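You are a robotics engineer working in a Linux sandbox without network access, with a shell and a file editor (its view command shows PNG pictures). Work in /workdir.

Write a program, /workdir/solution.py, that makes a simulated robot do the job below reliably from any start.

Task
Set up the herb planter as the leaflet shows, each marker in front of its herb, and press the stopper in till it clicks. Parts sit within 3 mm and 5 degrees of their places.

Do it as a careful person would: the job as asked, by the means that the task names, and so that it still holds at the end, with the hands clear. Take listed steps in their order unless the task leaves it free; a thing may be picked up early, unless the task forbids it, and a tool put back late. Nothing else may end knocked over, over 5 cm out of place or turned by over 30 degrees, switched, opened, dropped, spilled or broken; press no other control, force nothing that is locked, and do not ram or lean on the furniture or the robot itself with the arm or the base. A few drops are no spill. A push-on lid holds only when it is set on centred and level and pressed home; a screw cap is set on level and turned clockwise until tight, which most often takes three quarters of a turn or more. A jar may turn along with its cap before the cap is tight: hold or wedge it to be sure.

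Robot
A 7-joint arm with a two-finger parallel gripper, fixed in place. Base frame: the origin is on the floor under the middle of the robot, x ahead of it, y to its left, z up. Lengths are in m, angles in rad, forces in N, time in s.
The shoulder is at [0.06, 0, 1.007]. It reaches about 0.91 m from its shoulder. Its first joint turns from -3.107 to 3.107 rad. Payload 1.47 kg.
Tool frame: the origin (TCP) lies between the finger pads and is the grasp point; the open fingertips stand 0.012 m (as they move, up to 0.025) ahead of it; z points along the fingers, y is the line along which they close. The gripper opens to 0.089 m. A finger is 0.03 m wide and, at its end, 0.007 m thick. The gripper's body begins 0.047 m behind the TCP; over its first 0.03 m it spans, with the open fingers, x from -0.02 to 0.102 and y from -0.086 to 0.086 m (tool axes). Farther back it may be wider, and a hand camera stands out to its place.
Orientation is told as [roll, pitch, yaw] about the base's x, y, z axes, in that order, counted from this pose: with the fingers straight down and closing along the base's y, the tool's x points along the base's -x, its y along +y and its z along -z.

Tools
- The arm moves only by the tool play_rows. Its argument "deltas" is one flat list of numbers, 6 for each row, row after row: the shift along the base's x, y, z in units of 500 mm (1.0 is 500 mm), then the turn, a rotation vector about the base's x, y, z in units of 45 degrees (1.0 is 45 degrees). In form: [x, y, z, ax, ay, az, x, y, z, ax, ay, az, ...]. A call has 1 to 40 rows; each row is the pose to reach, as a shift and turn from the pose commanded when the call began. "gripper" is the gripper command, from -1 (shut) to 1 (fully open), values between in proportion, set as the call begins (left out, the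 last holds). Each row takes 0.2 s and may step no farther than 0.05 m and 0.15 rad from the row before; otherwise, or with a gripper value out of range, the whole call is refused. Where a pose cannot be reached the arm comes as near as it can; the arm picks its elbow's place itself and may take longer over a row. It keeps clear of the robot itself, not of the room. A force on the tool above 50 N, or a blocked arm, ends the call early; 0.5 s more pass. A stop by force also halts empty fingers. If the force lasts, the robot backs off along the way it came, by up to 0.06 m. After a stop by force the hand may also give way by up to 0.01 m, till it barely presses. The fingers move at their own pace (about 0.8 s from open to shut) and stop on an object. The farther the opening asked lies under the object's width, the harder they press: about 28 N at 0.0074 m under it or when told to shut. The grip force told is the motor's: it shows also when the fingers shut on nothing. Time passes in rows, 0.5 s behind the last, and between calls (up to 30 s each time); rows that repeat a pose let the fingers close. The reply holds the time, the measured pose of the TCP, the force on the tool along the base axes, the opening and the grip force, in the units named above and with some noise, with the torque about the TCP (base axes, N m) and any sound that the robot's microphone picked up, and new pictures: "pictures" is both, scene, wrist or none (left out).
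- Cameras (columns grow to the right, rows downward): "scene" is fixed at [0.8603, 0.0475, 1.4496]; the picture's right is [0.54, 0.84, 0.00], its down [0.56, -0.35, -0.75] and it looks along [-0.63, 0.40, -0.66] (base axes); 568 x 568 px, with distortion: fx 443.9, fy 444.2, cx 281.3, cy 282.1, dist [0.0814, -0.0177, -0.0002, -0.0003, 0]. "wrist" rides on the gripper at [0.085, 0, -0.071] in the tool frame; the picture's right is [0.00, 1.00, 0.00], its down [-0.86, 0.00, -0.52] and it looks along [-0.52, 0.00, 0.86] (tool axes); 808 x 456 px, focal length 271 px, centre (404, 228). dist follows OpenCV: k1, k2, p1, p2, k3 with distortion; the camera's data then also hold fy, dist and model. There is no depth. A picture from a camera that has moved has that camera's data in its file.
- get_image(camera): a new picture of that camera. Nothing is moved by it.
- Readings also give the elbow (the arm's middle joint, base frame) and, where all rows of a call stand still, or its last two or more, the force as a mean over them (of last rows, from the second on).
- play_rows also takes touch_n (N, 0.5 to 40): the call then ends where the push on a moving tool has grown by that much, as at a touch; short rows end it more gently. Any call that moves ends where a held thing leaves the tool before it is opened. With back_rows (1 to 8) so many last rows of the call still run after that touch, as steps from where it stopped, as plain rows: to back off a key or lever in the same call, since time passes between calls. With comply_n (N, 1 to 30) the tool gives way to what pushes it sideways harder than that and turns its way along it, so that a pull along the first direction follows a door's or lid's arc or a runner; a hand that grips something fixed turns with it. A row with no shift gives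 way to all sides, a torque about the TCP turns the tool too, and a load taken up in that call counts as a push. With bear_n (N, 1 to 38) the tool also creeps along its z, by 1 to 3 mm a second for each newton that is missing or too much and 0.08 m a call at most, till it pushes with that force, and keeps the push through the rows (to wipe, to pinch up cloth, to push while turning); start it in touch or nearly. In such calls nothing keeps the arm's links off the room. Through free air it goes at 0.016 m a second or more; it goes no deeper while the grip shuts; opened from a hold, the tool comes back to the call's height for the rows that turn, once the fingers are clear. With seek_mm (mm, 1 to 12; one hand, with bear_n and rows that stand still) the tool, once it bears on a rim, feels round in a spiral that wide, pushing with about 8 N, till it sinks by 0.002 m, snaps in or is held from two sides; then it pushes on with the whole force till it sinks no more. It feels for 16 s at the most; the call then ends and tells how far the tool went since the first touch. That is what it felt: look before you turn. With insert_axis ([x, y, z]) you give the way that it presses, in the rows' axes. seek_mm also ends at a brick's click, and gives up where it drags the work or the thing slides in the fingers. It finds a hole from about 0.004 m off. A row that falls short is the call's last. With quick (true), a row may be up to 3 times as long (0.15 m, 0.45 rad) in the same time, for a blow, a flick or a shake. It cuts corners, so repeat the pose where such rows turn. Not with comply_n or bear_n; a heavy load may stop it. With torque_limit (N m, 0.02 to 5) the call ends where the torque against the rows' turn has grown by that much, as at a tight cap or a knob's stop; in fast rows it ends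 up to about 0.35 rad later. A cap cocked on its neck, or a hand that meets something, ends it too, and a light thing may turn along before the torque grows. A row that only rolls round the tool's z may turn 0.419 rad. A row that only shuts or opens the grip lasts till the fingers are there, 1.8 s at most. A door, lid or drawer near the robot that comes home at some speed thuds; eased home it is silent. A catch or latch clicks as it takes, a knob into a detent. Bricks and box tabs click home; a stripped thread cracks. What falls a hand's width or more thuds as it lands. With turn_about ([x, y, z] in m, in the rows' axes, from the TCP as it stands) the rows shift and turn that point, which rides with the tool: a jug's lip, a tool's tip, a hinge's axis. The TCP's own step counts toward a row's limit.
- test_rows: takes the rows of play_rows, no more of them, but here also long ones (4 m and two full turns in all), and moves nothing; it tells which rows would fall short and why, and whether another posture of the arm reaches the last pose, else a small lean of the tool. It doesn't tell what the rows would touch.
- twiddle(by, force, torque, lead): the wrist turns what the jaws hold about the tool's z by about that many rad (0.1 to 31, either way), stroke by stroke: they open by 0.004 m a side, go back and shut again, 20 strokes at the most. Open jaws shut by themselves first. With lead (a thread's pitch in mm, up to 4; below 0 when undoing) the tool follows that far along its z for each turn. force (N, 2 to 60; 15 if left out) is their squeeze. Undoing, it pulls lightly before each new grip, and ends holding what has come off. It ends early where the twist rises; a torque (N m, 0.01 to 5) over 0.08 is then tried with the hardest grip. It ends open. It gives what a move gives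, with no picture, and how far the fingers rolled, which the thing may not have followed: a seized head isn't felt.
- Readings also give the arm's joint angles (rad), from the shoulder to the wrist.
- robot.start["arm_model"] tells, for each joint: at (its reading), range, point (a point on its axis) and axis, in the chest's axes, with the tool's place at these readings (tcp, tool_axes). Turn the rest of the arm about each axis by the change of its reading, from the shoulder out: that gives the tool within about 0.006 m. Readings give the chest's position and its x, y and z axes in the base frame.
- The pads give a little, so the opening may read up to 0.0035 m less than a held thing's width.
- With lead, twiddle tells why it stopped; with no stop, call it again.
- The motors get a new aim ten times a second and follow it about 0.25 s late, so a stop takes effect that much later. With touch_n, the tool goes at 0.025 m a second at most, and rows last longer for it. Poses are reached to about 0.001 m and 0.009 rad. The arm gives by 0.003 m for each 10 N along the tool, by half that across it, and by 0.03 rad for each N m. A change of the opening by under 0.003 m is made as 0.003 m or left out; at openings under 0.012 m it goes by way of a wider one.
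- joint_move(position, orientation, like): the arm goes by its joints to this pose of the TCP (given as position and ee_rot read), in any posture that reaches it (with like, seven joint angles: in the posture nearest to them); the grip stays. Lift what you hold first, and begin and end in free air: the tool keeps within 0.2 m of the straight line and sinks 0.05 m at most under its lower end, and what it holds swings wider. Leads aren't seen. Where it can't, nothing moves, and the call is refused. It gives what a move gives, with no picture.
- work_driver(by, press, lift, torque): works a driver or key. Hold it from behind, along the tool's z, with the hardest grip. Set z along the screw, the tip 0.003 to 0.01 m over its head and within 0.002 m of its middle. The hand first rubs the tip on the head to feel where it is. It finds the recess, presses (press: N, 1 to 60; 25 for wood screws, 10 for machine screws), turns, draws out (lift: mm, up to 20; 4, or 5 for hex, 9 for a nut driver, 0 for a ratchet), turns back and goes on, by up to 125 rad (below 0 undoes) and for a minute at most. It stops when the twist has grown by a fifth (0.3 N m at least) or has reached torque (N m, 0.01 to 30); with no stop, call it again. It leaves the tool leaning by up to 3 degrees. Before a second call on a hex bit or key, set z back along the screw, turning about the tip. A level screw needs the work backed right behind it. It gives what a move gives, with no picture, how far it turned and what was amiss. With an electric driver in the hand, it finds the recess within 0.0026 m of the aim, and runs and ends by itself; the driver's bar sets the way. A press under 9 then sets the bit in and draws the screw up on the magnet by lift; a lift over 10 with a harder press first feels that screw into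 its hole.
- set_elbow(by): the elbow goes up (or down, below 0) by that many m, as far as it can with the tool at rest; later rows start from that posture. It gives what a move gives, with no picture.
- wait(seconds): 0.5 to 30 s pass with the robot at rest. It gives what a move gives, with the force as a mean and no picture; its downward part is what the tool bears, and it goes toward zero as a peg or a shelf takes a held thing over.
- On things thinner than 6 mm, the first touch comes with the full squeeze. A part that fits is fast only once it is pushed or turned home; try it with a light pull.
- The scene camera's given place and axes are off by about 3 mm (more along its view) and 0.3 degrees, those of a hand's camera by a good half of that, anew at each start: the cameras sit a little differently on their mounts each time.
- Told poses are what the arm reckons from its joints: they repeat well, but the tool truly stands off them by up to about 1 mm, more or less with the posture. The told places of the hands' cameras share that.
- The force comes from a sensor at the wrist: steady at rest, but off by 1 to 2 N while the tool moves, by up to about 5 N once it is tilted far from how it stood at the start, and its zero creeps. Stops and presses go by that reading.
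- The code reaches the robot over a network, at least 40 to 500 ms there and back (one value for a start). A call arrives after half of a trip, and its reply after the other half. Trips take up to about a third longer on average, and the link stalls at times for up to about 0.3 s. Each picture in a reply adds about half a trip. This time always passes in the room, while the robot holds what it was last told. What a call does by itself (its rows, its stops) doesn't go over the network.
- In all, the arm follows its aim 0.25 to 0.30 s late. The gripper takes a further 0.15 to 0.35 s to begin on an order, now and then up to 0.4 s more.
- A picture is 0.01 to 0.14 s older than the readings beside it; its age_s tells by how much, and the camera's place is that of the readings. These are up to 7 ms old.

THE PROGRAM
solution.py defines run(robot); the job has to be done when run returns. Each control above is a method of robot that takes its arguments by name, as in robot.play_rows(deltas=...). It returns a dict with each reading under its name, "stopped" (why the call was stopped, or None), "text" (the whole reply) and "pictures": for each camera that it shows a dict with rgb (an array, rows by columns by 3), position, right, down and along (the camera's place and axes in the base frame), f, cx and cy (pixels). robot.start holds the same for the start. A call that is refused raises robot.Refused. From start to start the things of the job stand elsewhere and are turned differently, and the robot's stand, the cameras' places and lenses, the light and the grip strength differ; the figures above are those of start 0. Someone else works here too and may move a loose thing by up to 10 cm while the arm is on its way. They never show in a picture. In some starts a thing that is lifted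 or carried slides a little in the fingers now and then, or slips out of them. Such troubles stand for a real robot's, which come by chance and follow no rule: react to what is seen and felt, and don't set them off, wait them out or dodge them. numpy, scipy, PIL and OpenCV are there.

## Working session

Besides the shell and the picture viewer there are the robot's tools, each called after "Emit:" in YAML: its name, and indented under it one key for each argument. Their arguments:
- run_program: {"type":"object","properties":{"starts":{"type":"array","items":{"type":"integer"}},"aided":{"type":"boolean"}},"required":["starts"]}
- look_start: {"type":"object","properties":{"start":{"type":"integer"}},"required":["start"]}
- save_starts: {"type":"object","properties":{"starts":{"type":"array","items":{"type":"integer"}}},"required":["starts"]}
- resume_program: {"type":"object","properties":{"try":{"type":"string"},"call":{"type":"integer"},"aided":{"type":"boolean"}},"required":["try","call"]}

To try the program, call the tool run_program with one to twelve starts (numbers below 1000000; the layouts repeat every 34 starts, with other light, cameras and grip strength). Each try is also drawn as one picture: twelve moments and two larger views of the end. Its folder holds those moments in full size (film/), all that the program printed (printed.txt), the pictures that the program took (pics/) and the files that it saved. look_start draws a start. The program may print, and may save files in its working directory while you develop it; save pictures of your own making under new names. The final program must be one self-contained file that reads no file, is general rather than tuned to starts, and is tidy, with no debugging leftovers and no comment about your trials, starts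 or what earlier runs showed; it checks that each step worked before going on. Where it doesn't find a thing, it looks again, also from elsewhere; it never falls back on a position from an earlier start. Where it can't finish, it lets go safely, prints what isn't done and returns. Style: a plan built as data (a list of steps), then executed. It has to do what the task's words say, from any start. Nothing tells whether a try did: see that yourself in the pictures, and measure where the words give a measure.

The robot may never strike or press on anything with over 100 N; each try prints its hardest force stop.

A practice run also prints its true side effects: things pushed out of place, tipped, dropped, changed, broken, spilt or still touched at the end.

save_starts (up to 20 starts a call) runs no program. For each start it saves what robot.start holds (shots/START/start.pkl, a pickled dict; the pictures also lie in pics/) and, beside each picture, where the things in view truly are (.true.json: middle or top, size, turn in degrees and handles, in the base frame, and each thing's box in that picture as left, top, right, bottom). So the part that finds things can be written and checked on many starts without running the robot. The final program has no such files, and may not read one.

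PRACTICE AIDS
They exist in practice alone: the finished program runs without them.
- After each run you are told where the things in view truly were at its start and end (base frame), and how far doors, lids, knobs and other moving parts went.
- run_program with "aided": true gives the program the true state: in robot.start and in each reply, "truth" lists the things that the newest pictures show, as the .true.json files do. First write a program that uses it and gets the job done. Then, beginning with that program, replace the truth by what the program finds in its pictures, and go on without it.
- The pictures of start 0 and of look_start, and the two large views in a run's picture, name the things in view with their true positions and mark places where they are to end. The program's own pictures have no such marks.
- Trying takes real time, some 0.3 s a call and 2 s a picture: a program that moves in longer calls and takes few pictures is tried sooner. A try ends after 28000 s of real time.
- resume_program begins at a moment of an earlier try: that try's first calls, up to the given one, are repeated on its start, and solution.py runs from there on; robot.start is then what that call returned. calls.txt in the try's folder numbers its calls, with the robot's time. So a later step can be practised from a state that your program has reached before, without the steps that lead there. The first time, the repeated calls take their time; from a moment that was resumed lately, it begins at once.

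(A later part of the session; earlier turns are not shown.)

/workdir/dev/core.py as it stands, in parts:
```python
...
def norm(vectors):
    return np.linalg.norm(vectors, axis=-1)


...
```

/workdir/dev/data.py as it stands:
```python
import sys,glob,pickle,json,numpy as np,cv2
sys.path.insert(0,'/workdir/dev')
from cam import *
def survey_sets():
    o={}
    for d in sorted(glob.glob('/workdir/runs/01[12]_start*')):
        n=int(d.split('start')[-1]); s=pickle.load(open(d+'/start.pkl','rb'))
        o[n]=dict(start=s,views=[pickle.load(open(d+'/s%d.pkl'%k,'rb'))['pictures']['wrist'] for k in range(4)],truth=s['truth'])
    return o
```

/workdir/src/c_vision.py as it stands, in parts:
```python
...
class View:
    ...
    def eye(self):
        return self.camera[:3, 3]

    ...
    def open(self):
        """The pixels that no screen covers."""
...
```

```bash
cd /workdir && ls -la . src dev tmp && cat dev/mk.sh && cat src/a_head.py src/b_models.py
```

```text
.:
total 40
drwxr-xr-x  9 agent agent 4096 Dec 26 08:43 .
drwxr-xr-x 22 root  root  4096 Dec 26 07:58 ..
drwxr-xr-x  2 agent agent 4096 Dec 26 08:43 dev
drwxr-xr-x  2 agent agent 4096 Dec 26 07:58 pics
drwxr-xr-x 20 agent agent 4096 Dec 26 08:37 runs
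drwxr-xr-x 36 agent agent 4096 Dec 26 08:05 shots
-rw-r--r--  1 agent agent 3614 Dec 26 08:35 solution.py
drwxr-xr-x  2 agent agent 4096 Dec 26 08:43 src
drwxr-xr-x  3 agent agent 4096 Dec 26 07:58 start0
drwxr-xr-x  2 agent agent 4096 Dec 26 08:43 tmp

dev:
total 60
drwxr-xr-x 2 agent agent  4096 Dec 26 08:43 .
drwxr-xr-x 9 agent agent  4096 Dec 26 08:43 ..
-rw-r--r-- 1 agent agent  3042 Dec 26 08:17 base.py
-rw-r--r-- 1 agent agent   559 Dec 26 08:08 cam.py
-rw-r--r-- 1 agent agent 25355 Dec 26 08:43 core.py
-rw-r--r-- 1 agent agent   408 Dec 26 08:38 data.py
-rw-r--r-- 1 agent agent  3329 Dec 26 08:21 meas.py
-rwxr-xr-x 1 agent agent   169 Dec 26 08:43 mk.sh
-rw-r--r-- 1 agent agent   724 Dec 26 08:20 sheet.py

src:
total 36
drwxr-xr-x 2 agent agent  4096 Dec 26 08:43 .
drwxr-xr-x 9 agent agent  4096 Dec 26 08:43 ..
-rw-r--r-- 1 agent agent  3306 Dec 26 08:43 a_head.py
-rw-r--r-- 1 agent agent  7451 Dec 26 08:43 b_models.py
-rw-r--r-- 1 agent agent 14598 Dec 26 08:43 c_vision.py

tmp:
total 20200
drwxr-xr-x 2 agent agent    4096 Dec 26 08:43 .
drwxr-xr-x 9 agent agent    4096 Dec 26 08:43 ..
-rw-r--r-- 1 agent agent     766 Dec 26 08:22 P.pkl
-rw-r--r-- 1 agent agent 1114141 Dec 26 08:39 a.png
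-rw-r--r-- 1 agent agent    2630 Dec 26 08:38 col.py
-rw-r--r-- 1 agent agent     610 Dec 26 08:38 col2.py
-rw-r--r-- 1 agent agent     799 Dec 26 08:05 lay.py
-rw-r--r-- 1 agent agent 4123481 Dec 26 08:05 m0.png
-rw-r--r-- 1 agent agent 4167615 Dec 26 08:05 m1.png
-rw-r--r-- 1 agent agent    1172 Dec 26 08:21 m1.py
-rw-r--r-- 1 agent agent 4051943 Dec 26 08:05 m2.png
-rw-r--r-- 1 agent agent    3017 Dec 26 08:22 m2.py
-rw-r--r-- 1 agent agent 3272851 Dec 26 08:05 m3.png
-rw-r--r-- 1 agent agent    1659 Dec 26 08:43 t1.py
-rw-r--r-- 1 agent agent 3900410 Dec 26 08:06 w0.png
#!/bin/bash
# usage: mk.sh [dbg]
cd /workdir; cat src/[a-y]_*.py > dev/core.py; cp dev/core.py solution.py
if [ "$1" = dbg ]; then cat src/z_debug.py >> solution.py; fi
"""Assembles the herb planter in the order of its leaflet.

Every part has a small edge model.  Parts are found by matching those models to the colours in the
pictures, and located finely by fitting the edges.  Each step of PLAN is then done in the same way:
find the part, grip it, measure how it sits in the fingers and where its seat is, lower it under force
control, let go and check the result.  Lengths are in m, angles in rad, poses are 4 x 4 matrices.
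"""
from dataclasses import dataclass, field

import cv2
import numpy as np
from scipy.spatial.transform import Rotation

TABLE_Z = 0.74
UP = np.array([0.0, 0.0, 1.0])


# ---------------------------------------------------------------- geometry

def pose(shift=(0, 0, 0), turn=(0, 0, 0)):
    """The pose with this position and this rotation vector."""
    T = np.eye(4)
    T[:3, :3] = Rotation.from_rotvec(np.array(turn, float)).as_matrix()
    T[:3, 3] = shift
    return T


def yawed(angle):
    return pose(turn=(0, 0, angle))


def pitched(angle):
    return pose(turn=(0, angle, 0))


def raised(T, height):
    return pose((0, 0, height)) @ T


def inverse(T):
    return np.linalg.inv(T)


def apply(T, points):
    return np.asarray(points, float) @ T[:3, :3].T + T[:3, 3]


def turn_of(T):
    return Rotation.from_matrix(T[:3, :3]).as_rotvec()


def lean_of(T):
    """The angle between a pose's z and the vertical."""
    return np.arccos(np.clip(T[2, 2], -1, 1))


def wrap(angle):
    return (angle + np.pi) % (2 * np.pi) - np.pi


def norm(vectors):
    return np.linalg.norm(vectors, axis=-1)


def apart(A, B):
    return norm(A[:3, 3] - B[:3, 3])


@dataclass
class Solid:
    """A box, or a cylinder along z, for the clearance and line-of-sight tests."""
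    frame: np.ndarray
    half: np.ndarray
    round: bool = False

    def at(self, T):
        return Solid(T @ self.frame, self.half, self.round)

    def local(self, points):
        return (points - self.frame[:3, 3]) @ self.frame[:3, :3]

    def distance(self, points):
        p = self.local(points)
        out = np.abs(p) - self.half
        if self.round:
            out = np.stack([norm(p[..., :2]) - self.half[0], out[..., 2]], -1)
        return norm(np.maximum(out, 0)) + np.minimum(out.max(-1), 0)

    def hides(self, eye, points, margin):
        """Which points have this solid, grown by margin, between them and the eye."""
        start, half = self.local(eye), self.half + margin
        ray = self.local(points) - start + 1e-12
        a, b = (-half - start) / ray, (half - start) / ray
        enter, leave = np.minimum(a, b).max(-1), np.maximum(a, b).min(-1)
        if self.round:
            square = (ray[..., :2] ** 2).sum(-1)
            middle = -(ray[..., :2] @ start[:2]) / square
            spread = middle ** 2 - (start[:2] @ start[:2] - half[0] ** 2) / square
            root = np.sqrt(np.maximum(spread, 0))
            enter, leave = np.maximum(enter, middle - root), np.minimum(leave, middle + root)
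        return (enter < leave) & (enter < 1) & (leave > 0)


def box(length, width, z0, z1, x=0.0, y=0.0):
    return Solid(pose((x, y, (z0 + z1) / 2)), np.array([length, width, abs(z1 - z0)]) / 2)


def cylinder(radius, z0, z1):
    return Solid(pose((0, 0, (z0 + z1) / 2)), np.array([radius, radius, (z1 - z0) / 2]), True)


# ---------------------------------------------------------------- the parts
# An edge sample is a row of 13 numbers: its point, its direction, the normals of the two faces that
# meet there, and whether it also shows as a crease (else only where it is part of the outline).

def edge_rows(points, along, first, second, crease):
    columns = [np.broadcast_to(np.asarray(c, float), points.shape) for c in (points, along, first, second)]
    return np.hstack(columns + [np.full((len(points), 1), float(crease))])


def spokes(count, phase=0.0):
    angles = (np.arange(count) + phase) * 2 * np.pi / count
    return np.stack([np.cos(angles), np.sin(angles), 0 * angles], 1)


def ring(radius, z, face, count=32, centre=(0, 0), hole=False, crease=False):
    """A circular edge of a top (face 1) or bottom (face -1) face."""
    out = spokes(count)
    return edge_rows(out * radius + (*centre, z), np.cross(UP, out), face * UP, -out if hole else out, crease)


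def flank(radius, z0, z1, levels):
    """The straight outlines of a cylinder."""
    return np.vstack([edge_rows(spokes(48) * radius + z * UP, UP, spokes(48, -0.5), spokes(48, 0.5), False)
                      for z in np.linspace(z0, z1, levels)])


def border(length, width, z, face, counts, inset, centre=(0, 0), hole=False, crease=False):
    """The four edges of a rectangular face, without its corners."""
    rows = []
    for side, out in enumerate(spokes(4)):
        along = np.cross(UP, out)
        reach, span = ((length, width), (width, length))[side % 2]
        steps = np.linspace(inset - span / 2, span / 2 - inset, counts[1 - side % 2])[:, None]
        rows.append(edge_rows(out * reach / 2 + steps * along + (*centre, z), along, face * UP,
                              -out if hole else out, crease))
    return np.vstack(rows)


def corners(length, width, z0, z1, levels):
    """The four upright edges of a box."""
    heights = np.linspace(z0, z1, levels)[:, None] * UP
    return np.vstack([edge_rows(heights + (x * length / 2, y * width / 2, 0), UP, (x, 0, 0), (0, y, 0), False)
                      for x in (-1, 1) for y in (-1, 1)])


def column(radius, z0, z1):
    return np.vstack([spokes(4, k / 2) * radius + z * UP for k, z in enumerate(np.linspace(z0, z1, 3))])


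@dataclass
class Model:
    """A part in its own frame: z up, the origin under its middle."""
    colour: str
    outline: np.ndarray                  # edges of the body that has this colour
    solids: list
    details: np.ndarray = None           # further edges, for the fine fit
    spots: list = field(default_factory=list)    # (points, colour, whether it is expected there)
    anchor: tuple = (0, 0, 0)            # a point that shows the colour
    symmetry: int = 0                    # equal positions in a full turn; 0 for a round part
    probe: float = 0.003                 # how far to each side of an edge colours are sampled
    shading: float = 1.0                 # weight of brightness against hue in an edge

    @property
    def edges(self):
        return self.outline if self.details is None else np.vstack([self.outline, self.details])


CUP_HOLES = [(-0.095, 0.012), (-0.025, 0.012), (0.045, 0.012)]
MARKER_SLOTS = [(x, -0.040) for x, _ in CUP_HOLES]
FILLER_HOLE, FLOAT_HOLE, TAB = (0.106, -0.024), (0.106, 0.030), (0.010, 0.050)

PLANTER = Model(
    'green', np.vstack([border(0.270, 0.115, 0.0645, 1, (30, 14), 0.012),
                        border(0.270, 0.115, 0.0005, -1, (30, 14), 0.012)]),
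    [box(0.270, 0.115, 0, 0.065)], anchor=(0, 0, 0.05), symmetry=2, probe=0.008, shading=0.15)
SOCKET = Model(
    'green', np.vstack([ring(0.0122, 0.0175, 1, 32, FLOAT_HOLE, hole=True, crease=True),
                        ring(0.0152, 0.0175, 1, 32, FLOAT_HOLE, crease=True)]),
    [box(0.270, 0.004, 0, 0.065, y=side * 0.0555) for side in (-1, 1)]
    + [box(0.004, 0.115, 0, 0.065, x=side * 0.133) for side in (-1, 1)])
DECK = Model(
    'white', np.vstack([border(0.270, 0.115, 0.013, 1, (30, 14), 0.010, crease=True)]
                       + [ring(0.0238, 0.013, 1, 32, c, hole=True, crease=True) for c in CUP_HOLES]),
    [box(0.270, 0.115, 0, 0.013), box(0.032, 0.008, 0.013, 0.034, *TAB)],
    details=np.vstack([ring(0.0122, 0.013, 1, 24, FILLER_HOLE, hole=True, crease=True),
                       ring(0.0046, 0.013, 1, 12, FLOAT_HOLE, hole=True, crease=True)]
                      + [border(0.0126, 0.0046, 0.013, 1, (4, 2), 0.0015, c, hole=True, crease=True)
                         for c in MARKER_SLOTS]),
    spots=[(np.array([(*c, 0.013) for c in CUP_HOLES + [FILLER_HOLE]]), 'white', False)],
    anchor=(-0.06, -0.022, 0.013), symmetry=1, probe=0.008)
FLOAT = Model(
    'pale', np.vstack([ring(0.011, 0.020, 1, crease=True), ring(0.011, 0, -1), flank(0.011, 0.004, 0.016, 3)]),
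    [cylinder(0.011, 0, 0.020), cylinder(0.003, 0.020, 0.089)],
    details=flank(0.0029, 0.028, 0.084, 14), spots=[(column(0, 0.04, 0.08), 'red', True)],
    anchor=(0, 0, 0.016))
CUP = Model(
    'black', np.vstack([ring(0.0275, 0.052, 1, 48, crease=True), ring(0.0275, 0.040, -1), ring(0.0218, 0, -1),
                        flank(0.0275, 0.043, 0.049, 2), flank(0.023, 0.005, 0.035, 6)]),
    [cylinder(0.023, 0, 0.040), cylinder(0.0275, 0.040, 0.052)],
    details=ring(0.0205, 0.052, 1, hole=True), spots=[(column(0.008, 0.050, 0.052), 'shade', True)],
    anchor=(0, 0, 0.045), probe=0.004)
NECK = Model(
    'grey', np.vstack([ring(0.0168, 0.025, 1, 40, crease=True), ring(0.0168, 0.010, -1),
                       flank(0.0168, 0.013, 0.022, 3)]),
    [cylinder(0.0113, 0, 0.010), cylinder(0.0168, 0.010, 0.025)],
    details=ring(0.0089, 0.025, 1, hole=True, crease=True),
    spots=[(column(0.003, 0.024, 0.025), 'dim', True), (spokes(12) * 0.013 + 0.025 * UP, 'dim', False)],
    anchor=(0.012, 0, 0.025))
STOPPER = Model(
    'orange', np.vstack([ring(0.016, 0.017, 1, 40), ring(0.016, 0.006, -1), flank(0.016, 0.008, 0.015, 3)]),
    [cylinder(0.008, 0, 0.006), cylinder(0.016, 0.006, 0.019)],
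    details=ring(0.0142, 0.019, 1, crease=True), anchor=(0, 0, 0.015))


def seedling(leaves):
    return Model(
        'brown', np.vstack([ring(0.018, 0.058, 1, crease=True), ring(0.0171, 0, -1), flank(0.018, 0.005, 0.053, 10)]),
        [cylinder(0.018, 0, 0.058), cylinder(0.019, 0.064, 0.102)],
        spots=[(column(0.006, 0.072, 0.088), leaves, True)], anchor=(0, 0, 0.03), probe=0.004)


def marker(colour):
    return Model(
        colour, np.vstack([border(0.040, 0.007, 0.036, 1, (12, 3), 0.0015, crease=True),
                           border(0.040, 0.007, 0.014, -1, (12, 3), 0.0015), corners(0.040, 0.007, 0.017, 0.033, 5)]),
        [box(0.011, 0.003, 0, 0.014), box(0.040, 0.007, 0.014, 0.036)],
        anchor=(0, 0, 0.033), symmetry=2, probe=0.0025, shading=0.4)


def leaflet():
    """The leaning card; its origin is the middle of its foot, and it faces along -y."""
    face = pose(turn=(np.radians(62), 0, 0)) @ pose((0, 0.15, 0))
    rows = border(0.42, 0.30, 0, 1, (24, 16), 0.01, crease=True)
    rows = rows[rows[:, 1] < 0.03]
    turned = [rows[:, k:k + 3] @ face[:3, :3].T for k in (3, 6, 9)]
    return Model(
        'paper', np.hstack([apply(face, rows[:, :3]), *turned, rows[:, 12:]]),
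        [box(0.42, 0.30, -0.10, 0).at(face)],
        spots=[(np.array([(x, -0.012, 0) for x in np.linspace(-0.2, 0.2, 15)]), 'table', True)],
        anchor=(0, 0.004, 0.008), symmetry=1, probe=0.010)


LEAFLET = leaflet()
```

```bash
cd /workdir && cat src/c_vision.py && cat tmp/t1.py
```

```text
# ---------------------------------------------------------------- pictures
# Colours are boxes in (log R/G, log B/G, log brightness), all counted from the table's own colour.

COLOURS = {
    'table': ((-0.09, 0.07), (-0.07, 0.10), (-1.2, 1.0)),
    'green': ((-0.10, 0.11), (-0.34, -0.13), (-1.0, 1.2)),
    'white': ((0.10, 0.25), (-0.25, -0.08), (0.2, 3.0)),
    'paper': ((0.08, 0.28), (-0.28, -0.07), (-0.6, 3.0)),
    'pale': ((0.09, 0.33), (-0.25, -0.07), (-0.5, 3.0)),
    'grey': ((0.05, 0.19), (-0.14, -0.02), (-1.1, 0.6)),
    'black': ((0.03, 0.25), (-0.20, 0.03), (-4.0, -0.3)),
    'shade': ((-1.0, 1.0), (-1.0, 1.0), (-4.0, -1.2)),
    'dim': ((-0.1, 0.3), (-0.25, 0.1), (-4.0, -0.65)),
    'brown': ((0.24, 0.48), (-0.42, -0.17), (-1.9, -0.25)),
    'red': ((0.50, 2.00), (-0.35, 0.15), (-1.5, 0.6)),
    'orange': ((0.50, 1.10), (-1.30, -0.42), (-1.2, 0.8)),
    'blue': ((-0.40, 0.03), (0.13, 0.60), (-1.4, 0.5)),
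    'purple': ((0.30, 0.80), (0.06, 0.60), (-1.2, 0.6)),
    'yellow': ((0.15, 0.50), (-1.60, -0.68), (-1.4, 0.8)),
    'dark leaves': ((-0.25, 0.04), (-0.55, -0.13), (-1.8, -0.1)),
    'purple leaves': ((0.30, 0.85), (-0.02, 0.45), (-2.0, -0.2)),
    'golden leaves': ((0.00, 0.22), (-1.20, -0.40), (-1.4, 0.6)),
}


def log_colours(rgb):
    logs = np.log(cv2.GaussianBlur(rgb.astype(np.float32), (0, 0), 0.9) + 6)
    return np.stack([logs[..., 0] - logs[..., 1], logs[..., 2] - logs[..., 1], logs.mean(2)], -1)


def table_tint(rgb):
    """The table's colour in an overview: it is the bluest large area."""
    pixels = log_colours(rgb)[::4, ::4].reshape(-1, 3)
    pixels = pixels[pixels[:, 2] > 3.7]
    blueness = pixels[:, 1] - pixels[:, 0]
    return np.median(pixels[blueness > np.percentile(blueness, 95) - 0.1], 0)


class View:
    """One picture, with its camera and the solids that stand in front of the scene."""

    def __init__(self, picture, tint, screens=()):
        self.lens = picture
        axes = Rotation.from_matrix(np.transpose([picture[k] for k in ('right', 'down', 'along')]))
        self.told = pose(picture['position'], axes.as_rotvec())
        self.camera = self.told
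        self.screens = list(screens)
        self.image = cv2.GaussianBlur(picture['rgb'].astype(np.float32), (0, 0), 0.7)
        self.size = np.array(self.image.shape[1::-1])
        self.colours = log_colours(picture['rgb']) - tint.astype(np.float32)
        table = norm(self.colours[::4, ::4, :2]) < 0.06
        if table.mean() > 0.03:
            self.colours[..., 2] -= np.median(self.colours[::4, ::4, 2][table])
        self.masks = {}

    @property
    def eye(self):
        return self.camera[:3, 3]

    def mask(self, colour):
        if colour not in self.masks:
            low, high = np.transpose(COLOURS[colour])
            self.masks[colour] = cv2.inRange(self.colours, low, high) > 0
        return self.masks[colour]

    def project(self, points, camera=None):
        camera = self.camera if camera is None else camera
        local = (points - camera[:3, 3]) @ camera[:3, :3]
        xy = local[..., :2] / np.maximum(local[..., 2:], 1e-4)
        lens = self.lens
        if 'dist' in lens:
            square = np.minimum((xy ** 2).sum(-1, keepdims=True), 2.0)
            xy = xy * (1 + square * (lens['dist'][0] + square * lens['dist'][1]))
        return xy * (lens['f'], lens.get('fy', lens['f'])) + (lens['cx'], lens['cy'])

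    def framed(self, pixels, margin=1):
        return ((pixels > margin) & (pixels < self.size - 1 - margin)).all(-1)

    def sees(self, points, others=(), margin=0.0015):
        seen = self.framed(self.project(points), 4)
        for solid in [*self.screens, *others]:
            seen &= ~solid.hides(self.eye, points, margin)
        return seen

    def shows(self, points, colour):
        """For each point: whether it has this colour, and whether it is in the picture at all."""
        pixels = self.project(points)
        u, v = np.moveaxis(np.clip(pixels + 0.5, 0, self.size - 1).astype(int), -1, 0)
        return self.mask(colour)[v, u], self.framed(pixels) & self.open[v, u]

    @property
    def open(self):
        """The pixels that no screen covers."""
        if 'open' not in self.masks:
            mask = np.ones(self.image.shape[:2], np.uint8)
            signs = np.array(np.meshgrid((-1, 1), (-1, 1), (-1, 1))).reshape(3, -1).T
            for solid in self.screens:
                pixels = self.project(apply(solid.frame, signs * (solid.half + 0.001)))
                cv2.fillConvexPoly(mask, cv2.convexHull(np.clip(pixels, -3e4, 3e4).astype(np.int32)), 0)
            self.masks['open'] = mask > 0
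        return self.masks['open']

    def edge_offsets(self, pixels, normals, reach, shading):
        """How far along each normal the clearest edge lies (pixels), and how clear it is."""
        steps = np.arange(-reach - 1, reach + 1.01, 0.25)
        lines = pixels[:, None] + steps[:, None] * normals[:, None]
        beside = normals[:, None, ::-1] * (-1, 1)
        values = sum(cv2.remap(self.image, (lines + k * beside).astype(np.float32), None, cv2.INTER_LINEAR)
                     for k in (-1.2, 0, 1.2)) / 3
        change, level = values[:, 4:] - values[:, :-4], values[:, 2:-2] + 1
        hue = level / norm(level)[..., None]
        bright = (change * hue).sum(-1)
        tinge = norm(change - bright[..., None] * hue)
        strength = np.hypot(shading * bright, 2.5 * tinge) / (norm(level).mean(1, keepdims=True) + 40)
        before, here, after = strength[:, :-2], strength[:, 1:-1], strength[:, 2:]
        peaks = np.where((here >= before) & (here > after), here, 0)
        steps = steps[3:-3]
        best = np.arange(len(pixels)), np.argmax(peaks * (1 - 0.5 * (steps / steps[-1]) ** 2), 1)
        bend = np.minimum(before - 2 * here + after, -1e-9)[best]
        return steps[best[1]] + np.clip(0.125 * (before - after)[best] / bend, -0.2, 0.2), peaks[best]


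# ---------------------------------------------------------------- finding parts by colour

def colour_scores(views, model, attitude, places, probe):
    """How well the model, in this attitude at each of these places, matches the colours (1 at best)."""
    rows = model.outline
    point, first, second = (rows[:, k:k + 3] @ attitude[:3, :3].T for k in (0, 6, 9))
    out = (first + second) / norm(first + second)[:, None]
    total, weight = np.zeros(len(places)), np.zeros(len(places))
    for view in views:
        towards = view.eye - places
        front = [towards @ n.T > (n * point).sum(1) for n in (first, second)]
        rim = front[0] ^ front[1]
        used = np.flatnonzero(rim.any(0))
        if not len(used):
            continue
        used = used[::1 + len(used) // 70]
        groups = [(point[used] - probe * out[used], model.colour, True, rim[:, used]),
                  (point[used] + probe * out[used], model.colour, False, rim[:, used])]
        groups += [(spots @ attitude[:3, :3].T, colour, wanted, np.ones((1, len(spots)), bool))
                   for spots, colour, wanted in model.spots]
        score, cover = 1.0, 1.0
        for points, colour, wanted, counted in groups:
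            found, seen = view.shows(places[:, None] + points, colour)
            seen = seen & counted
            score = score * ((found == wanted) & seen).sum(1) / np.maximum(seen.sum(1), 1)
            cover = np.minimum(cover, seen.sum(1) / np.maximum(counted.sum(1), 1))
        trust = cover ** 3 * (towards[:, 2] / norm(towards)) ** 2 / norm(towards)
        total += trust * score
        weight += trust
    return total / (weight + 0.15)


def grid(centre, radius, step):
    """Level places around a centre."""
    steps = np.arange(-np.ceil(radius / step), np.ceil(radius / step) + 1) * step
    offsets = np.stack(np.meshgrid(steps, steps, [0.0]), -1).reshape(-1, 3)
    return centre + offsets[norm(offsets) <= radius + step / 2]


def search(views, model, rest, centre, radius, count=1):
    """The best matches (score, pose) of a part that rests like `rest`, within a radius of centre."""
    size = norm(model.outline[:, :3] @ rest[:3, :2].T @ np.eye(3)[:2, :2]).max()
    symmetry = model.symmetry if lean_of(rest) < 0.1 else 1
    step = 1.5 * model.probe
    turns = int(np.ceil(2 * np.pi / symmetry * size / (1.5 * step))) if symmetry else 1
    stride = 2 * np.pi / max(symmetry, 1) / turns
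    anchor = apply(rest, model.anchor)
    seeds = grid(np.array([centre[0], centre[1], anchor[2]]), radius + norm(anchor[:2]), step)
    votes = np.sum([(found & seen, seen) for found, seen in (v.shows(seeds, model.colour) for v in views)], 0)
    seeds = seeds[votes[0] > 0.4 * votes[1]]
    matches = []
    for angle in np.arange(turns) * stride if len(seeds) else ():
        attitude = yawed(angle) @ rest
        places = seeds - attitude[:3, :3] @ model.anchor
        scores = colour_scores(views, model, attitude, places, model.probe)
        for _ in range(count + 1):
            best = scores.argmax()
            matches.append((scores[best], places[best], angle))
            scores = np.where(norm(places - places[best]) < 0.03, -1, scores)
    matches = sorted(matches, key=lambda match: -match[0])[:4 * count + 4]
    refined = []
    for score, place, angle in matches:
        for scale in (0.5, 0.25):
            places = grid(place, 2 * scale * step, scale * step)
            angles = angle + stride * scale * np.array((-1, 0, 1) if symmetry else (0,))
            scores = np.array([colour_scores(views, model, yawed(a) @ rest, places, model.probe * (0.5 + scale))
                               for a in angles])
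            a, p = np.unravel_index(scores.argmax(), scores.shape)
            score, place, angle = scores[a, p], places[p], angles[a]
        T = yawed(angle) @ rest
        T[:3, 3] = place
        refined.append((score, T))
    kept = []
    for score, T in sorted(refined, key=lambda match: -match[0]):
        if all(apart(T, other) > 0.03 for _, other in kept):
            kept.append((score, T))
    return kept[:count]


# ---------------------------------------------------------------- fitting edges

def visible_edges(view, model, T, others):
    """Points and directions of the model's edges that this view should show."""
    rows = model.edges
    point = apply(T, rows[:, :3])
    along, first, second = (rows[:, k:k + 3] @ T[:3, :3].T for k in (3, 6, 9))
    front = [((view.eye - point) * n).sum(1) > 0 for n in (first, second)]
    shown = (front[0] ^ front[1]) | (front[0] & front[1] & (rows[:, 12] > 0))
    point, along = point[shown], along[shown]
    seen = view.sees(point, others)
    for solid in model.solids:
        solid = solid.at(T)
        seen &= ~solid.hides(view.eye, point, 0.001) | (solid.distance(point) < 0.001)
    return point[seen], along[seen]


def measure_edges(view, model, T, others, reach):
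    """Edge points, the normals of their images, where the picture has them, and how clearly."""
    point, along = visible_edges(view, model, T, others)
    if not len(point):
        return point, np.zeros((0, 2)), np.zeros((0, 2)), np.zeros(0)
    pixels = view.project(point)
    tangent = view.project(point + 1e-4 * along) - pixels
    normals = tangent[:, ::-1] * (1, -1) / (norm(tangent)[:, None] + 1e-12)
    offsets, strength = view.edge_offsets(pixels, normals, reach, model.shading)
    return point, normals, pixels + offsets[:, None] * normals, np.clip(strength / 0.02 - 0.7, 0, 1)


@dataclass
class Fit:
    pose: np.ndarray
    quality: float       # the share of the expected edge points that the pictures bear out
    points: int
    mount: np.ndarray    # correction of the camera's place on the hand


LEVEL = (0.01, 0.01, 1e-5, 1e-5, 1e-5, 0.1)
FIXED = (1e-6,) * 6


def fit(views, model, start, freedom=LEVEL, frame=None, others=(), reaches=(6, 4, 2.5, 1.5, 1.5), mount=FIXED):
    """Fits the model's edges to the views.

    freedom holds the expected shifts and turns from `start` along the axes of `frame` (level, if left
    out), and mount those of the camera.
    """
    frame = pose(start[:3, 3]) if frame is None else frame
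    spread = np.array([*freedom, *mount])
    free = np.flatnonzero(spread > 1e-5)
    local = inverse(frame) @ start
    x = np.zeros(12)

    def unpack(x):
        return frame @ pose(x[:3], x[3:6]) @ local, pose(x[6:9], x[9:])

    def errors(x, data):
        T, shift = unpack(x)
        return np.concatenate([((view.project(apply(T, point), camera @ shift) - found) * normals).sum(1)
                               for view, camera, (point, normals, found, _) in zip(views, cameras, data)])

    cameras = [view.camera for view in views]
    for reach in reaches:
        T, shift = unpack(x)
        data = []
        for view, camera in zip(views, cameras):
            view.camera = camera @ shift
            point, *rest = measure_edges(view, model, T, others, reach)
            view.camera = camera
            data.append((apply(inverse(T), point), *rest))
        clear = np.concatenate([d[3] for d in data])
        error = errors(x, data)
        slopes = np.transpose([(errors(x + 1e-5 * np.eye(12)[k], data) - error) / 1e-5 for k in free])
        step = np.zeros(len(free))
        for _ in range(8 if len(free) else 0):
            weight = clear / (1 + ((error + slopes @ step) / (0.2 * reach + 0.1)) ** 2)
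            step = -np.linalg.solve(slopes.T * weight @ slopes + np.diag(spread[free] ** -2),
                                    slopes.T @ (weight * error) + x[free] / spread[free] ** 2)
        x[free] += step
    quality = (clear * (np.abs(errors(x, data)) < 0.8)).sum() / max(len(clear), 1)
    T, shift = unpack(x)
    return Fit(T, quality, len(clear), shift)


# ---------------------------------------------------------------- the hand

CAMERA = pose((0.085, 0, -0.071)) @ pitched(-np.arcsin(0.5166)) @ yawed(np.pi / 2)
FULL_OPENING = 0.089


def fingertip(opening):
    """How far the fingertips stand ahead of the TCP."""
    return np.interp(opening, (0, 0.0175, 0.031, 0.045, 0.058, 0.071, 0.089),
                     (0.0245, 0.0254, 0.025, 0.0237, 0.0216, 0.0185, 0.0124))


def finger_solids(opening):
    """The fingers, their links and the palm, in the tool frame."""
    tip, solids = fingertip(opening), [box(0.042, 0.09, -0.075, -0.047)]
    for thickness, near, far in ((0.0075, 0, 0.018), (0.013, 0.018, 0.039), (0.021, 0.039, 0.052),
                                 (0.032, 0.052, 0.061), (0.046, 0.061, 0.085)):
        solids += [box(0.031, thickness, tip - far, tip - near, y=side * (opening + thickness) / 2) for side in (-1, 1)]
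    return solids


from data import *
from core import *
import time
def mkview(c,tint,opening=0.089):
    v=View(c,tint)
    if 'dist' not in c:
        tool=v.told@inverse(CAMERA); v.screens=[s.at(tool) for s in finger_solids(opening)]
    return v
M={'green herb planter':PLANTER,'planter deck':DECK,'water level float':FLOAT,'planting cup':CUP,'filler neck':NECK,'filler stopper':STOPPER,'rosemary seedling':seedling('dark leaves'),'purple basil seedling':seedling('purple leaves'),'golden thyme seedling':seedling('golden leaves'),'rosemary marker':marker('blue'),'basil marker':marker('purple'),'thyme marker':marker('yellow'),'leaflet':LEAFLET}
if __name__=='__main__':
  for n,d in survey_sets().items():
    tint=np.median([table_tint(c['rgb']) for c in d['views']],0)
    views=[mkview(c,tint) for c in d['views']]
    pl=d['truth'][0]['centre']; line='%d'%n; t0=time.time(); tt=[]
    for name,m in M.items():
        T=[t for t in d['truth'] if t['name']==name]; k=max(len(T),1); t1=time.time()
        r=search(views,m,pose((0,0,TABLE_Z+(0.004 if 'marker' in name else 0))),pl,0.65,k+1); tt.append(time.time()-t1)
        line+=' |'+name.split()[-1][:3]
        for j,(s,P) in enumerate(r):
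            if T and j<k:
                t=min(T,key=lambda t:norm(np.array(t['centre'][:2])-P[:2,3])); c=np.array(t['centre'][:2])
                if name=='leaflet': c=c-0.0965*yawed(np.radians(t['yaw']))[:2,1]
                line+=' %.2f/%dmm'%(s,1000*norm(c-P[:2,3]))
                if m.symmetry: line+='/%d'%np.degrees(wrap((turn_of(P)[2]-np.radians(t['yaw']))*m.symmetry)/m.symmetry)
            else: line+=' (%.2f)'%s
    print(line,'t',np.round(tt,1).tolist())
```

```bash
cd /workdir && cat dev/base.py dev/cam.py dev/data.py dev/sheet.py; cat solution.py | head -60
```

```text
import numpy as np, cv2, pickle
from scipy.spatial.transform import Rotation as Rot
R0=np.diag([-1.,1,-1])
def rot(v): return Rot.from_rotvec(v).as_matrix()
def rotvec(R): return Rot.from_matrix(R).as_rotvec()
def Rof(e): return Rot.from_euler('xyz',e).as_matrix()@R0
def Ryaw(y,tilt=0): return Rot.from_euler('z',y).as_matrix()@Rot.from_euler('y',tilt).as_matrix()@R0
def wrap(a): return (a+np.pi)%(2*np.pi)-np.pi
class Kin:
    def __init__(s,start):
        m=start['arm_model']; o=np.array(start['chest position'])
        s.q0=np.array(m['at']); s.lim=np.array(m['range']); s.pt=np.array(m['point'])+o
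        s.ax=np.array(m['axis']); s.ax/=np.linalg.norm(s.ax,axis=1)[:,None]
        s.tcp=np.array(m['tcp'])+o; s.R=np.array(m['tool_axes']).T
    def fk(s,q):
        Rs=rot(s.ax*(q-s.q0)[:,None]); R=np.eye(3); t=np.zeros(3); P=[];A=[]
        for i in range(7):
            P.append(R@s.pt[i]+t); A.append(R@s.ax[i])
            t=t+R@(s.pt[i]-Rs[i]@s.pt[i]); R=R@Rs[i]
        return R@s.tcp+t,R@s.R,np.array(P),np.array(A)
    def ik(s,p,R):
        az=np.arctan2(p[1],p[0]-s.pt[0][0]); yaw=np.arctan2(-R[0,1],R[1,1])
        q=np.array([az,0.3,0,1.7,0,1.1,wrap(az-yaw-np.pi)]); free=[0,1,3,4,5,6]
        for it in range(40):
            t,Rc,P,A=s.fk(q); e=np.r_[p-t,0.3*rotvec(R@Rc.T)]
            if np.linalg.norm(e)<2e-4: return q
            J=np.vstack([np.cross(A,t-P).T,0.3*A.T])[:,free]
            d=np.linalg.solve(J.T@J+1e-4*np.eye(6),J.T@e); q[free]+=d*min(1,0.4/np.abs(d).max())
        return None
class Arm:
    def __init__(s,robot):
        s.r=robot; s.k=Kin(robot.start); s.take(robot.start)
    def take(s,r):
        s.last=r; s.p=np.array(r['position'],float); s.R=Rof(r['ee_rot']); s.q=np.array(r['joint angles']); return r
    def rows(s,poses,**kw):
        rows=[np.r_[(p-s.p)/0.5,rotvec(R@s.R.T)/(np.pi/4)] for p,R in poses]
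        r=s.take(s.r.play_rows(deltas=[float(x) for x in np.concatenate(rows)],**kw))
        if r['stopped'] and 'touch_n' not in kw: print('STOP',r['text'])
        return r
    def go(s,p=None,R=None,step=0.04,astep=0.14,hold=0,**kw):
        p=s.p if p is None else np.array(p,float); R=s.R if R is None else R
        d=p-s.p; w=rotvec(R@s.R.T)
        n=max(1,int(np.ceil(max(np.linalg.norm(d)/step,np.linalg.norm(w)/astep))))
        P=[(s.p+d*k/n,rot(w*k/n)@s.R) for k in range(1,n+1)]
        r=s.rows(P+[P[-1]]*hold,**kw)
        if np.linalg.norm(s.p-p)>0.004 and 'touch_n' not in kw: print('SHORT',p,r['text'])
        return r
    def jgo(s,p,R):
        p=np.array(p,float); q=s.k.ik(p,R)
        e=Rot.from_matrix(R@R0).as_euler('xyz')
        r=s.take(s.r.joint_move(position=[float(x) for x in p],orientation=[float(x) for x in e],like=[float(x) for x in q]))
        print('jgo',np.round(q,2),np.round(s.q,2),np.round(s.p-p,4),r['time'])
        return r
    def snap(s,name,cam='wrist'):
        r=s.r.get_image(camera=cam); r=dict(r,arm={k:v for k,v in s.last.items() if k!='pictures'})
        pickle.dump(dict(r),open(name+'.pkl','wb'))
        return r
import numpy as np, cv2, pickle, json
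def project(c,P):
    P=np.asarray(P,float)-c['position']
    z=P@c['along']; x=P@c['right']/z; y=P@c['down']/z
    if 'dist' in c:
        k1,k2,p1,p2,k3=c['dist']; r2=x*x+y*y; g=1+k1*r2+k2*r2*r2+k3*r2**3
        x,y=x*g+2*p1*x*y+p2*(r2+2*x*x), y*g+p1*(r2+2*y*y)+2*p2*x*y
    return np.stack([c['cx']+c['f']*x,c['cy']+c.get('fy',c['f'])*y],-1)
def truth(i):
    return json.load(open(f'/workdir/shots/{i}/pics/000_scene.true.json'))['things']
def start(i): return pickle.load(open(f'/workdir/shots/{i}/start.pkl','rb'))
import sys,glob,pickle,json,numpy as np,cv2
sys.path.insert(0,'/workdir/dev')
from cam import *
def survey_sets():
    o={}
    for d in sorted(glob.glob('/workdir/runs/01[12]_start*')):
        n=int(d.split('start')[-1]); s=pickle.load(open(d+'/start.pkl','rb'))
        o[n]=dict(start=s,views=[pickle.load(open(d+'/s%d.pkl'%k,'rb'))['pictures']['wrist'] for k in range(4)],truth=s['truth'])
    return o
import sys,cv2,pickle,numpy as np
sys.path.insert(0,'/workdir/dev')
from cam import project
def pic(run,n): return pickle.load(open(f'/workdir/runs/{run}/{n}.pkl','rb'))['pictures']['wrist']
def crop(c,P,half=0.04,size=330,gain=1):
    uv=project(c,P); d=(np.array(P)-c['position'])@c['along']; h=half*c['f']/d*1.1
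    M=np.array([[size/2/h,0,size/2-uv[0]*size/2/h],[0,size/2/h,size/2-uv[1]*size/2/h]])
    return np.clip(cv2.warpAffine(c['rgb'][:,:,::-1],M,(size,size),flags=cv2.INTER_CUBIC).astype(float)*gain,0,255).astype(np.uint8)
def grid(ims,n,out='/workdir/tmp/a.png'):
    ims=list(ims)
    while len(ims)%n: ims.append(ims[0]*0)
    cv2.imwrite(out,np.vstack([np.hstack(ims[r:r+n]) for r in range(0,len(ims),n)]))
import numpy as np, cv2, pickle
from scipy.spatial.transform import Rotation as Rot
R0=np.diag([-1.,1,-1])
def rot(v): return Rot.from_rotvec(v).as_matrix()
def rotvec(R): return Rot.from_matrix(R).as_rotvec()
def Rof(e): return Rot.from_euler('xyz',e).as_matrix()@R0
def Ryaw(y,tilt=0): return Rot.from_euler('z',y).as_matrix()@Rot.from_euler('y',tilt).as_matrix()@R0
def wrap(a): return (a+np.pi)%(2*np.pi)-np.pi
class Kin:
    def __init__(s,start):
        m=start['arm_model']; o=np.array(start['chest position'])
        s.q0=np.array(m['at']); s.lim=np.array(m['range']); s.pt=np.array(m['point'])+o
        s.ax=np.array(m['axis']); s.ax/=np.linalg.norm(s.ax,axis=1)[:,None]
        s.tcp=np.array(m['tcp'])+o; s.R=np.array(m['tool_axes']).T
    def fk(s,q):
        Rs=rot(s.ax*(q-s.q0)[:,None]); R=np.eye(3); t=np.zeros(3); P=[];A=[]
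        for i in range(7):
            P.append(R@s.pt[i]+t); A.append(R@s.ax[i])
            t=t+R@(s.pt[i]-Rs[i]@s.pt[i]); R=R@Rs[i]
        return R@s.tcp+t,R@s.R,np.array(P),np.array(A)
    def ik(s,p,R):
        az=np.arctan2(p[1],p[0]-s.pt[0][0]); yaw=np.arctan2(-R[0,1],R[1,1])
        q=np.array([az,0.3,0,1.7,0,1.1,wrap(az-yaw-np.pi)]); free=[0,1,3,4,5,6]
        for it in range(40):
            t,Rc,P,A=s.fk(q); e=np.r_[p-t,0.3*rotvec(R@Rc.T)]
            if np.linalg.norm(e)<2e-4: return q
            J=np.vstack([np.cross(A,t-P).T,0.3*A.T])[:,free]
            d=np.linalg.solve(J.T@J+1e-4*np.eye(6),J.T@e); q[free]+=d*min(1,0.4/np.abs(d).max())
        return None
class Arm:
    def __init__(s,robot):
        s.r=robot; s.k=Kin(robot.start); s.take(robot.start)
    def take(s,r):
        s.last=r; s.p=np.array(r['position'],float); s.R=Rof(r['ee_rot']); s.q=np.array(r['joint angles']); return r
    def rows(s,poses,**kw):
        rows=[np.r_[(p-s.p)/0.5,rotvec(R@s.R.T)/(np.pi/4)] for p,R in poses]
        r=s.take(s.r.play_rows(deltas=[float(x) for x in np.concatenate(rows)],**kw))
        if r['stopped'] and 'touch_n' not in kw: print('STOP',r['text'])
        return r
    def go(s,p=None,R=None,step=0.04,astep=0.14,hold=0,**kw):
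        p=s.p if p is None else np.array(p,float); R=s.R if R is None else R
        d=p-s.p; w=rotvec(R@s.R.T)
        n=max(1,int(np.ceil(max(np.linalg.norm(d)/step,np.linalg.norm(w)/astep))))
        P=[(s.p+d*k/n,rot(w*k/n)@s.R) for k in range(1,n+1)]
        r=s.rows(P+[P[-1]]*hold,**kw)
        if np.linalg.norm(s.p-p)>0.004 and 'touch_n' not in kw: print('SHORT',p,r['text'])
        return r
    def jgo(s,p,R):
        p=np.array(p,float); q=s.k.ik(p,R)
        e=Rot.from_matrix(R@R0).as_euler('xyz')
        r=s.take(s.r.joint_move(position=[float(x) for x in p],orientation=[float(x) for x in e],like=[float(x) for x in q]))
        print('jgo',np.round(q,2),np.round(s.q,2),np.round(s.p-p,4),r['time'])
        return r
    def snap(s,name,cam='wrist'):
        r=s.r.get_image(camera=cam); r=dict(r,arm={k:v for k,v in s.last.items() if k!='pictures'})
        pickle.dump(dict(r),open(name+'.pkl','wb'))
        return r
def run(robot):
    a=Arm(robot)
    T={}
```

```bash
cd /workdir && python3 - <<'E'
s=open('src/c_vision.py').read()
s=s.replace("size = norm(model.outline[:, :3] @ rest[:3, :2].T @ np.eye(3)[:2, :2]).max()","size = norm(model.outline[:, :3] @ rest[:2, :3].T).max()")
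open('src/c_vision.py','w').write(s)
E
cat src/[a-c]_*.py > dev/core.py && time PYTHONPATH=$PYTHONPATH:dev python3 tmp/t1.py
```

```text
Still running in the background as job /tmp/bash_jobs.1000/5f03fc195b13 (pid 2094).
```

View /workdir/start0/pics/000_scene.png

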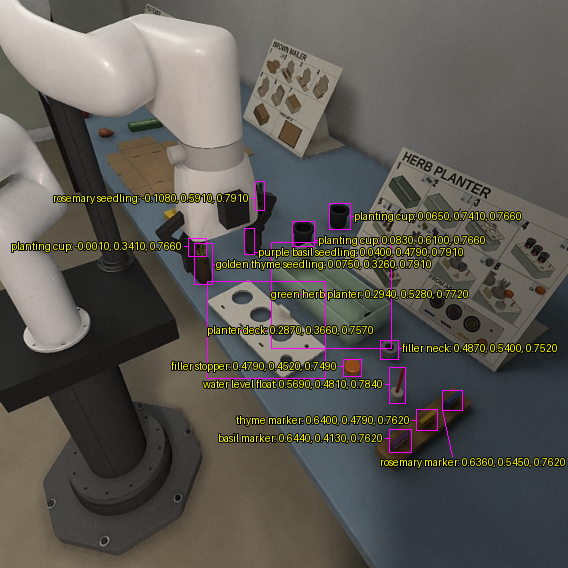

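```bash
cat /tmp/bash_jobs.1000/5f03fc195b13/stdout /tmp/bash_jobs.1000/5f03fc195b13/stderr; top -bn1 | head -12; kill -- -$(cat /tmp/bash_jobs.1000/5f03fc195b13/pid)
```

```text
top - 08:54:36 up 56 min,  0 users,  load average: 1.29, 1.20, 0.70
Tasks: 83 total, 2 running, 81 sleep, 0 d-sleep, 0 stopped, 0 zombie
%Cpu(s): 97.7 us,  2.3 sy,  0.0 ni,  0.0 id,  0.0 wa,  0.0 hi,  0.0 si,  0.0 st 
MiB Mem :   3984.7 total,   3559.6 free,    493.6 used,    110.6 buff/cache     
MiB Swap:      0.0 total,      0.0 free,      0.0 used.   3491.1 avail Mem 

  PID USER      PR  NI    VIRT    RES    SHR S  %CPU  %MEM     TIME+ COMMAND
 2098 agent     20   0  676316 293932  47120 R 188.4   7.2  10:36.00 python3.13
    1 root      10 -10   62176  11492   9204 S   0.0   0.3   0:12.95 process_a+
    2 root      20   0       0      0      0 S   0.0   0.0   0:00.01 kthreadd
    3 root      20   0       0      0      0 S   0.0   0.0   0:00.00 pool_work+
    4 root       0 -20       0      0      0 I   0.0   0.0   0:00.00 kworker/R+
```

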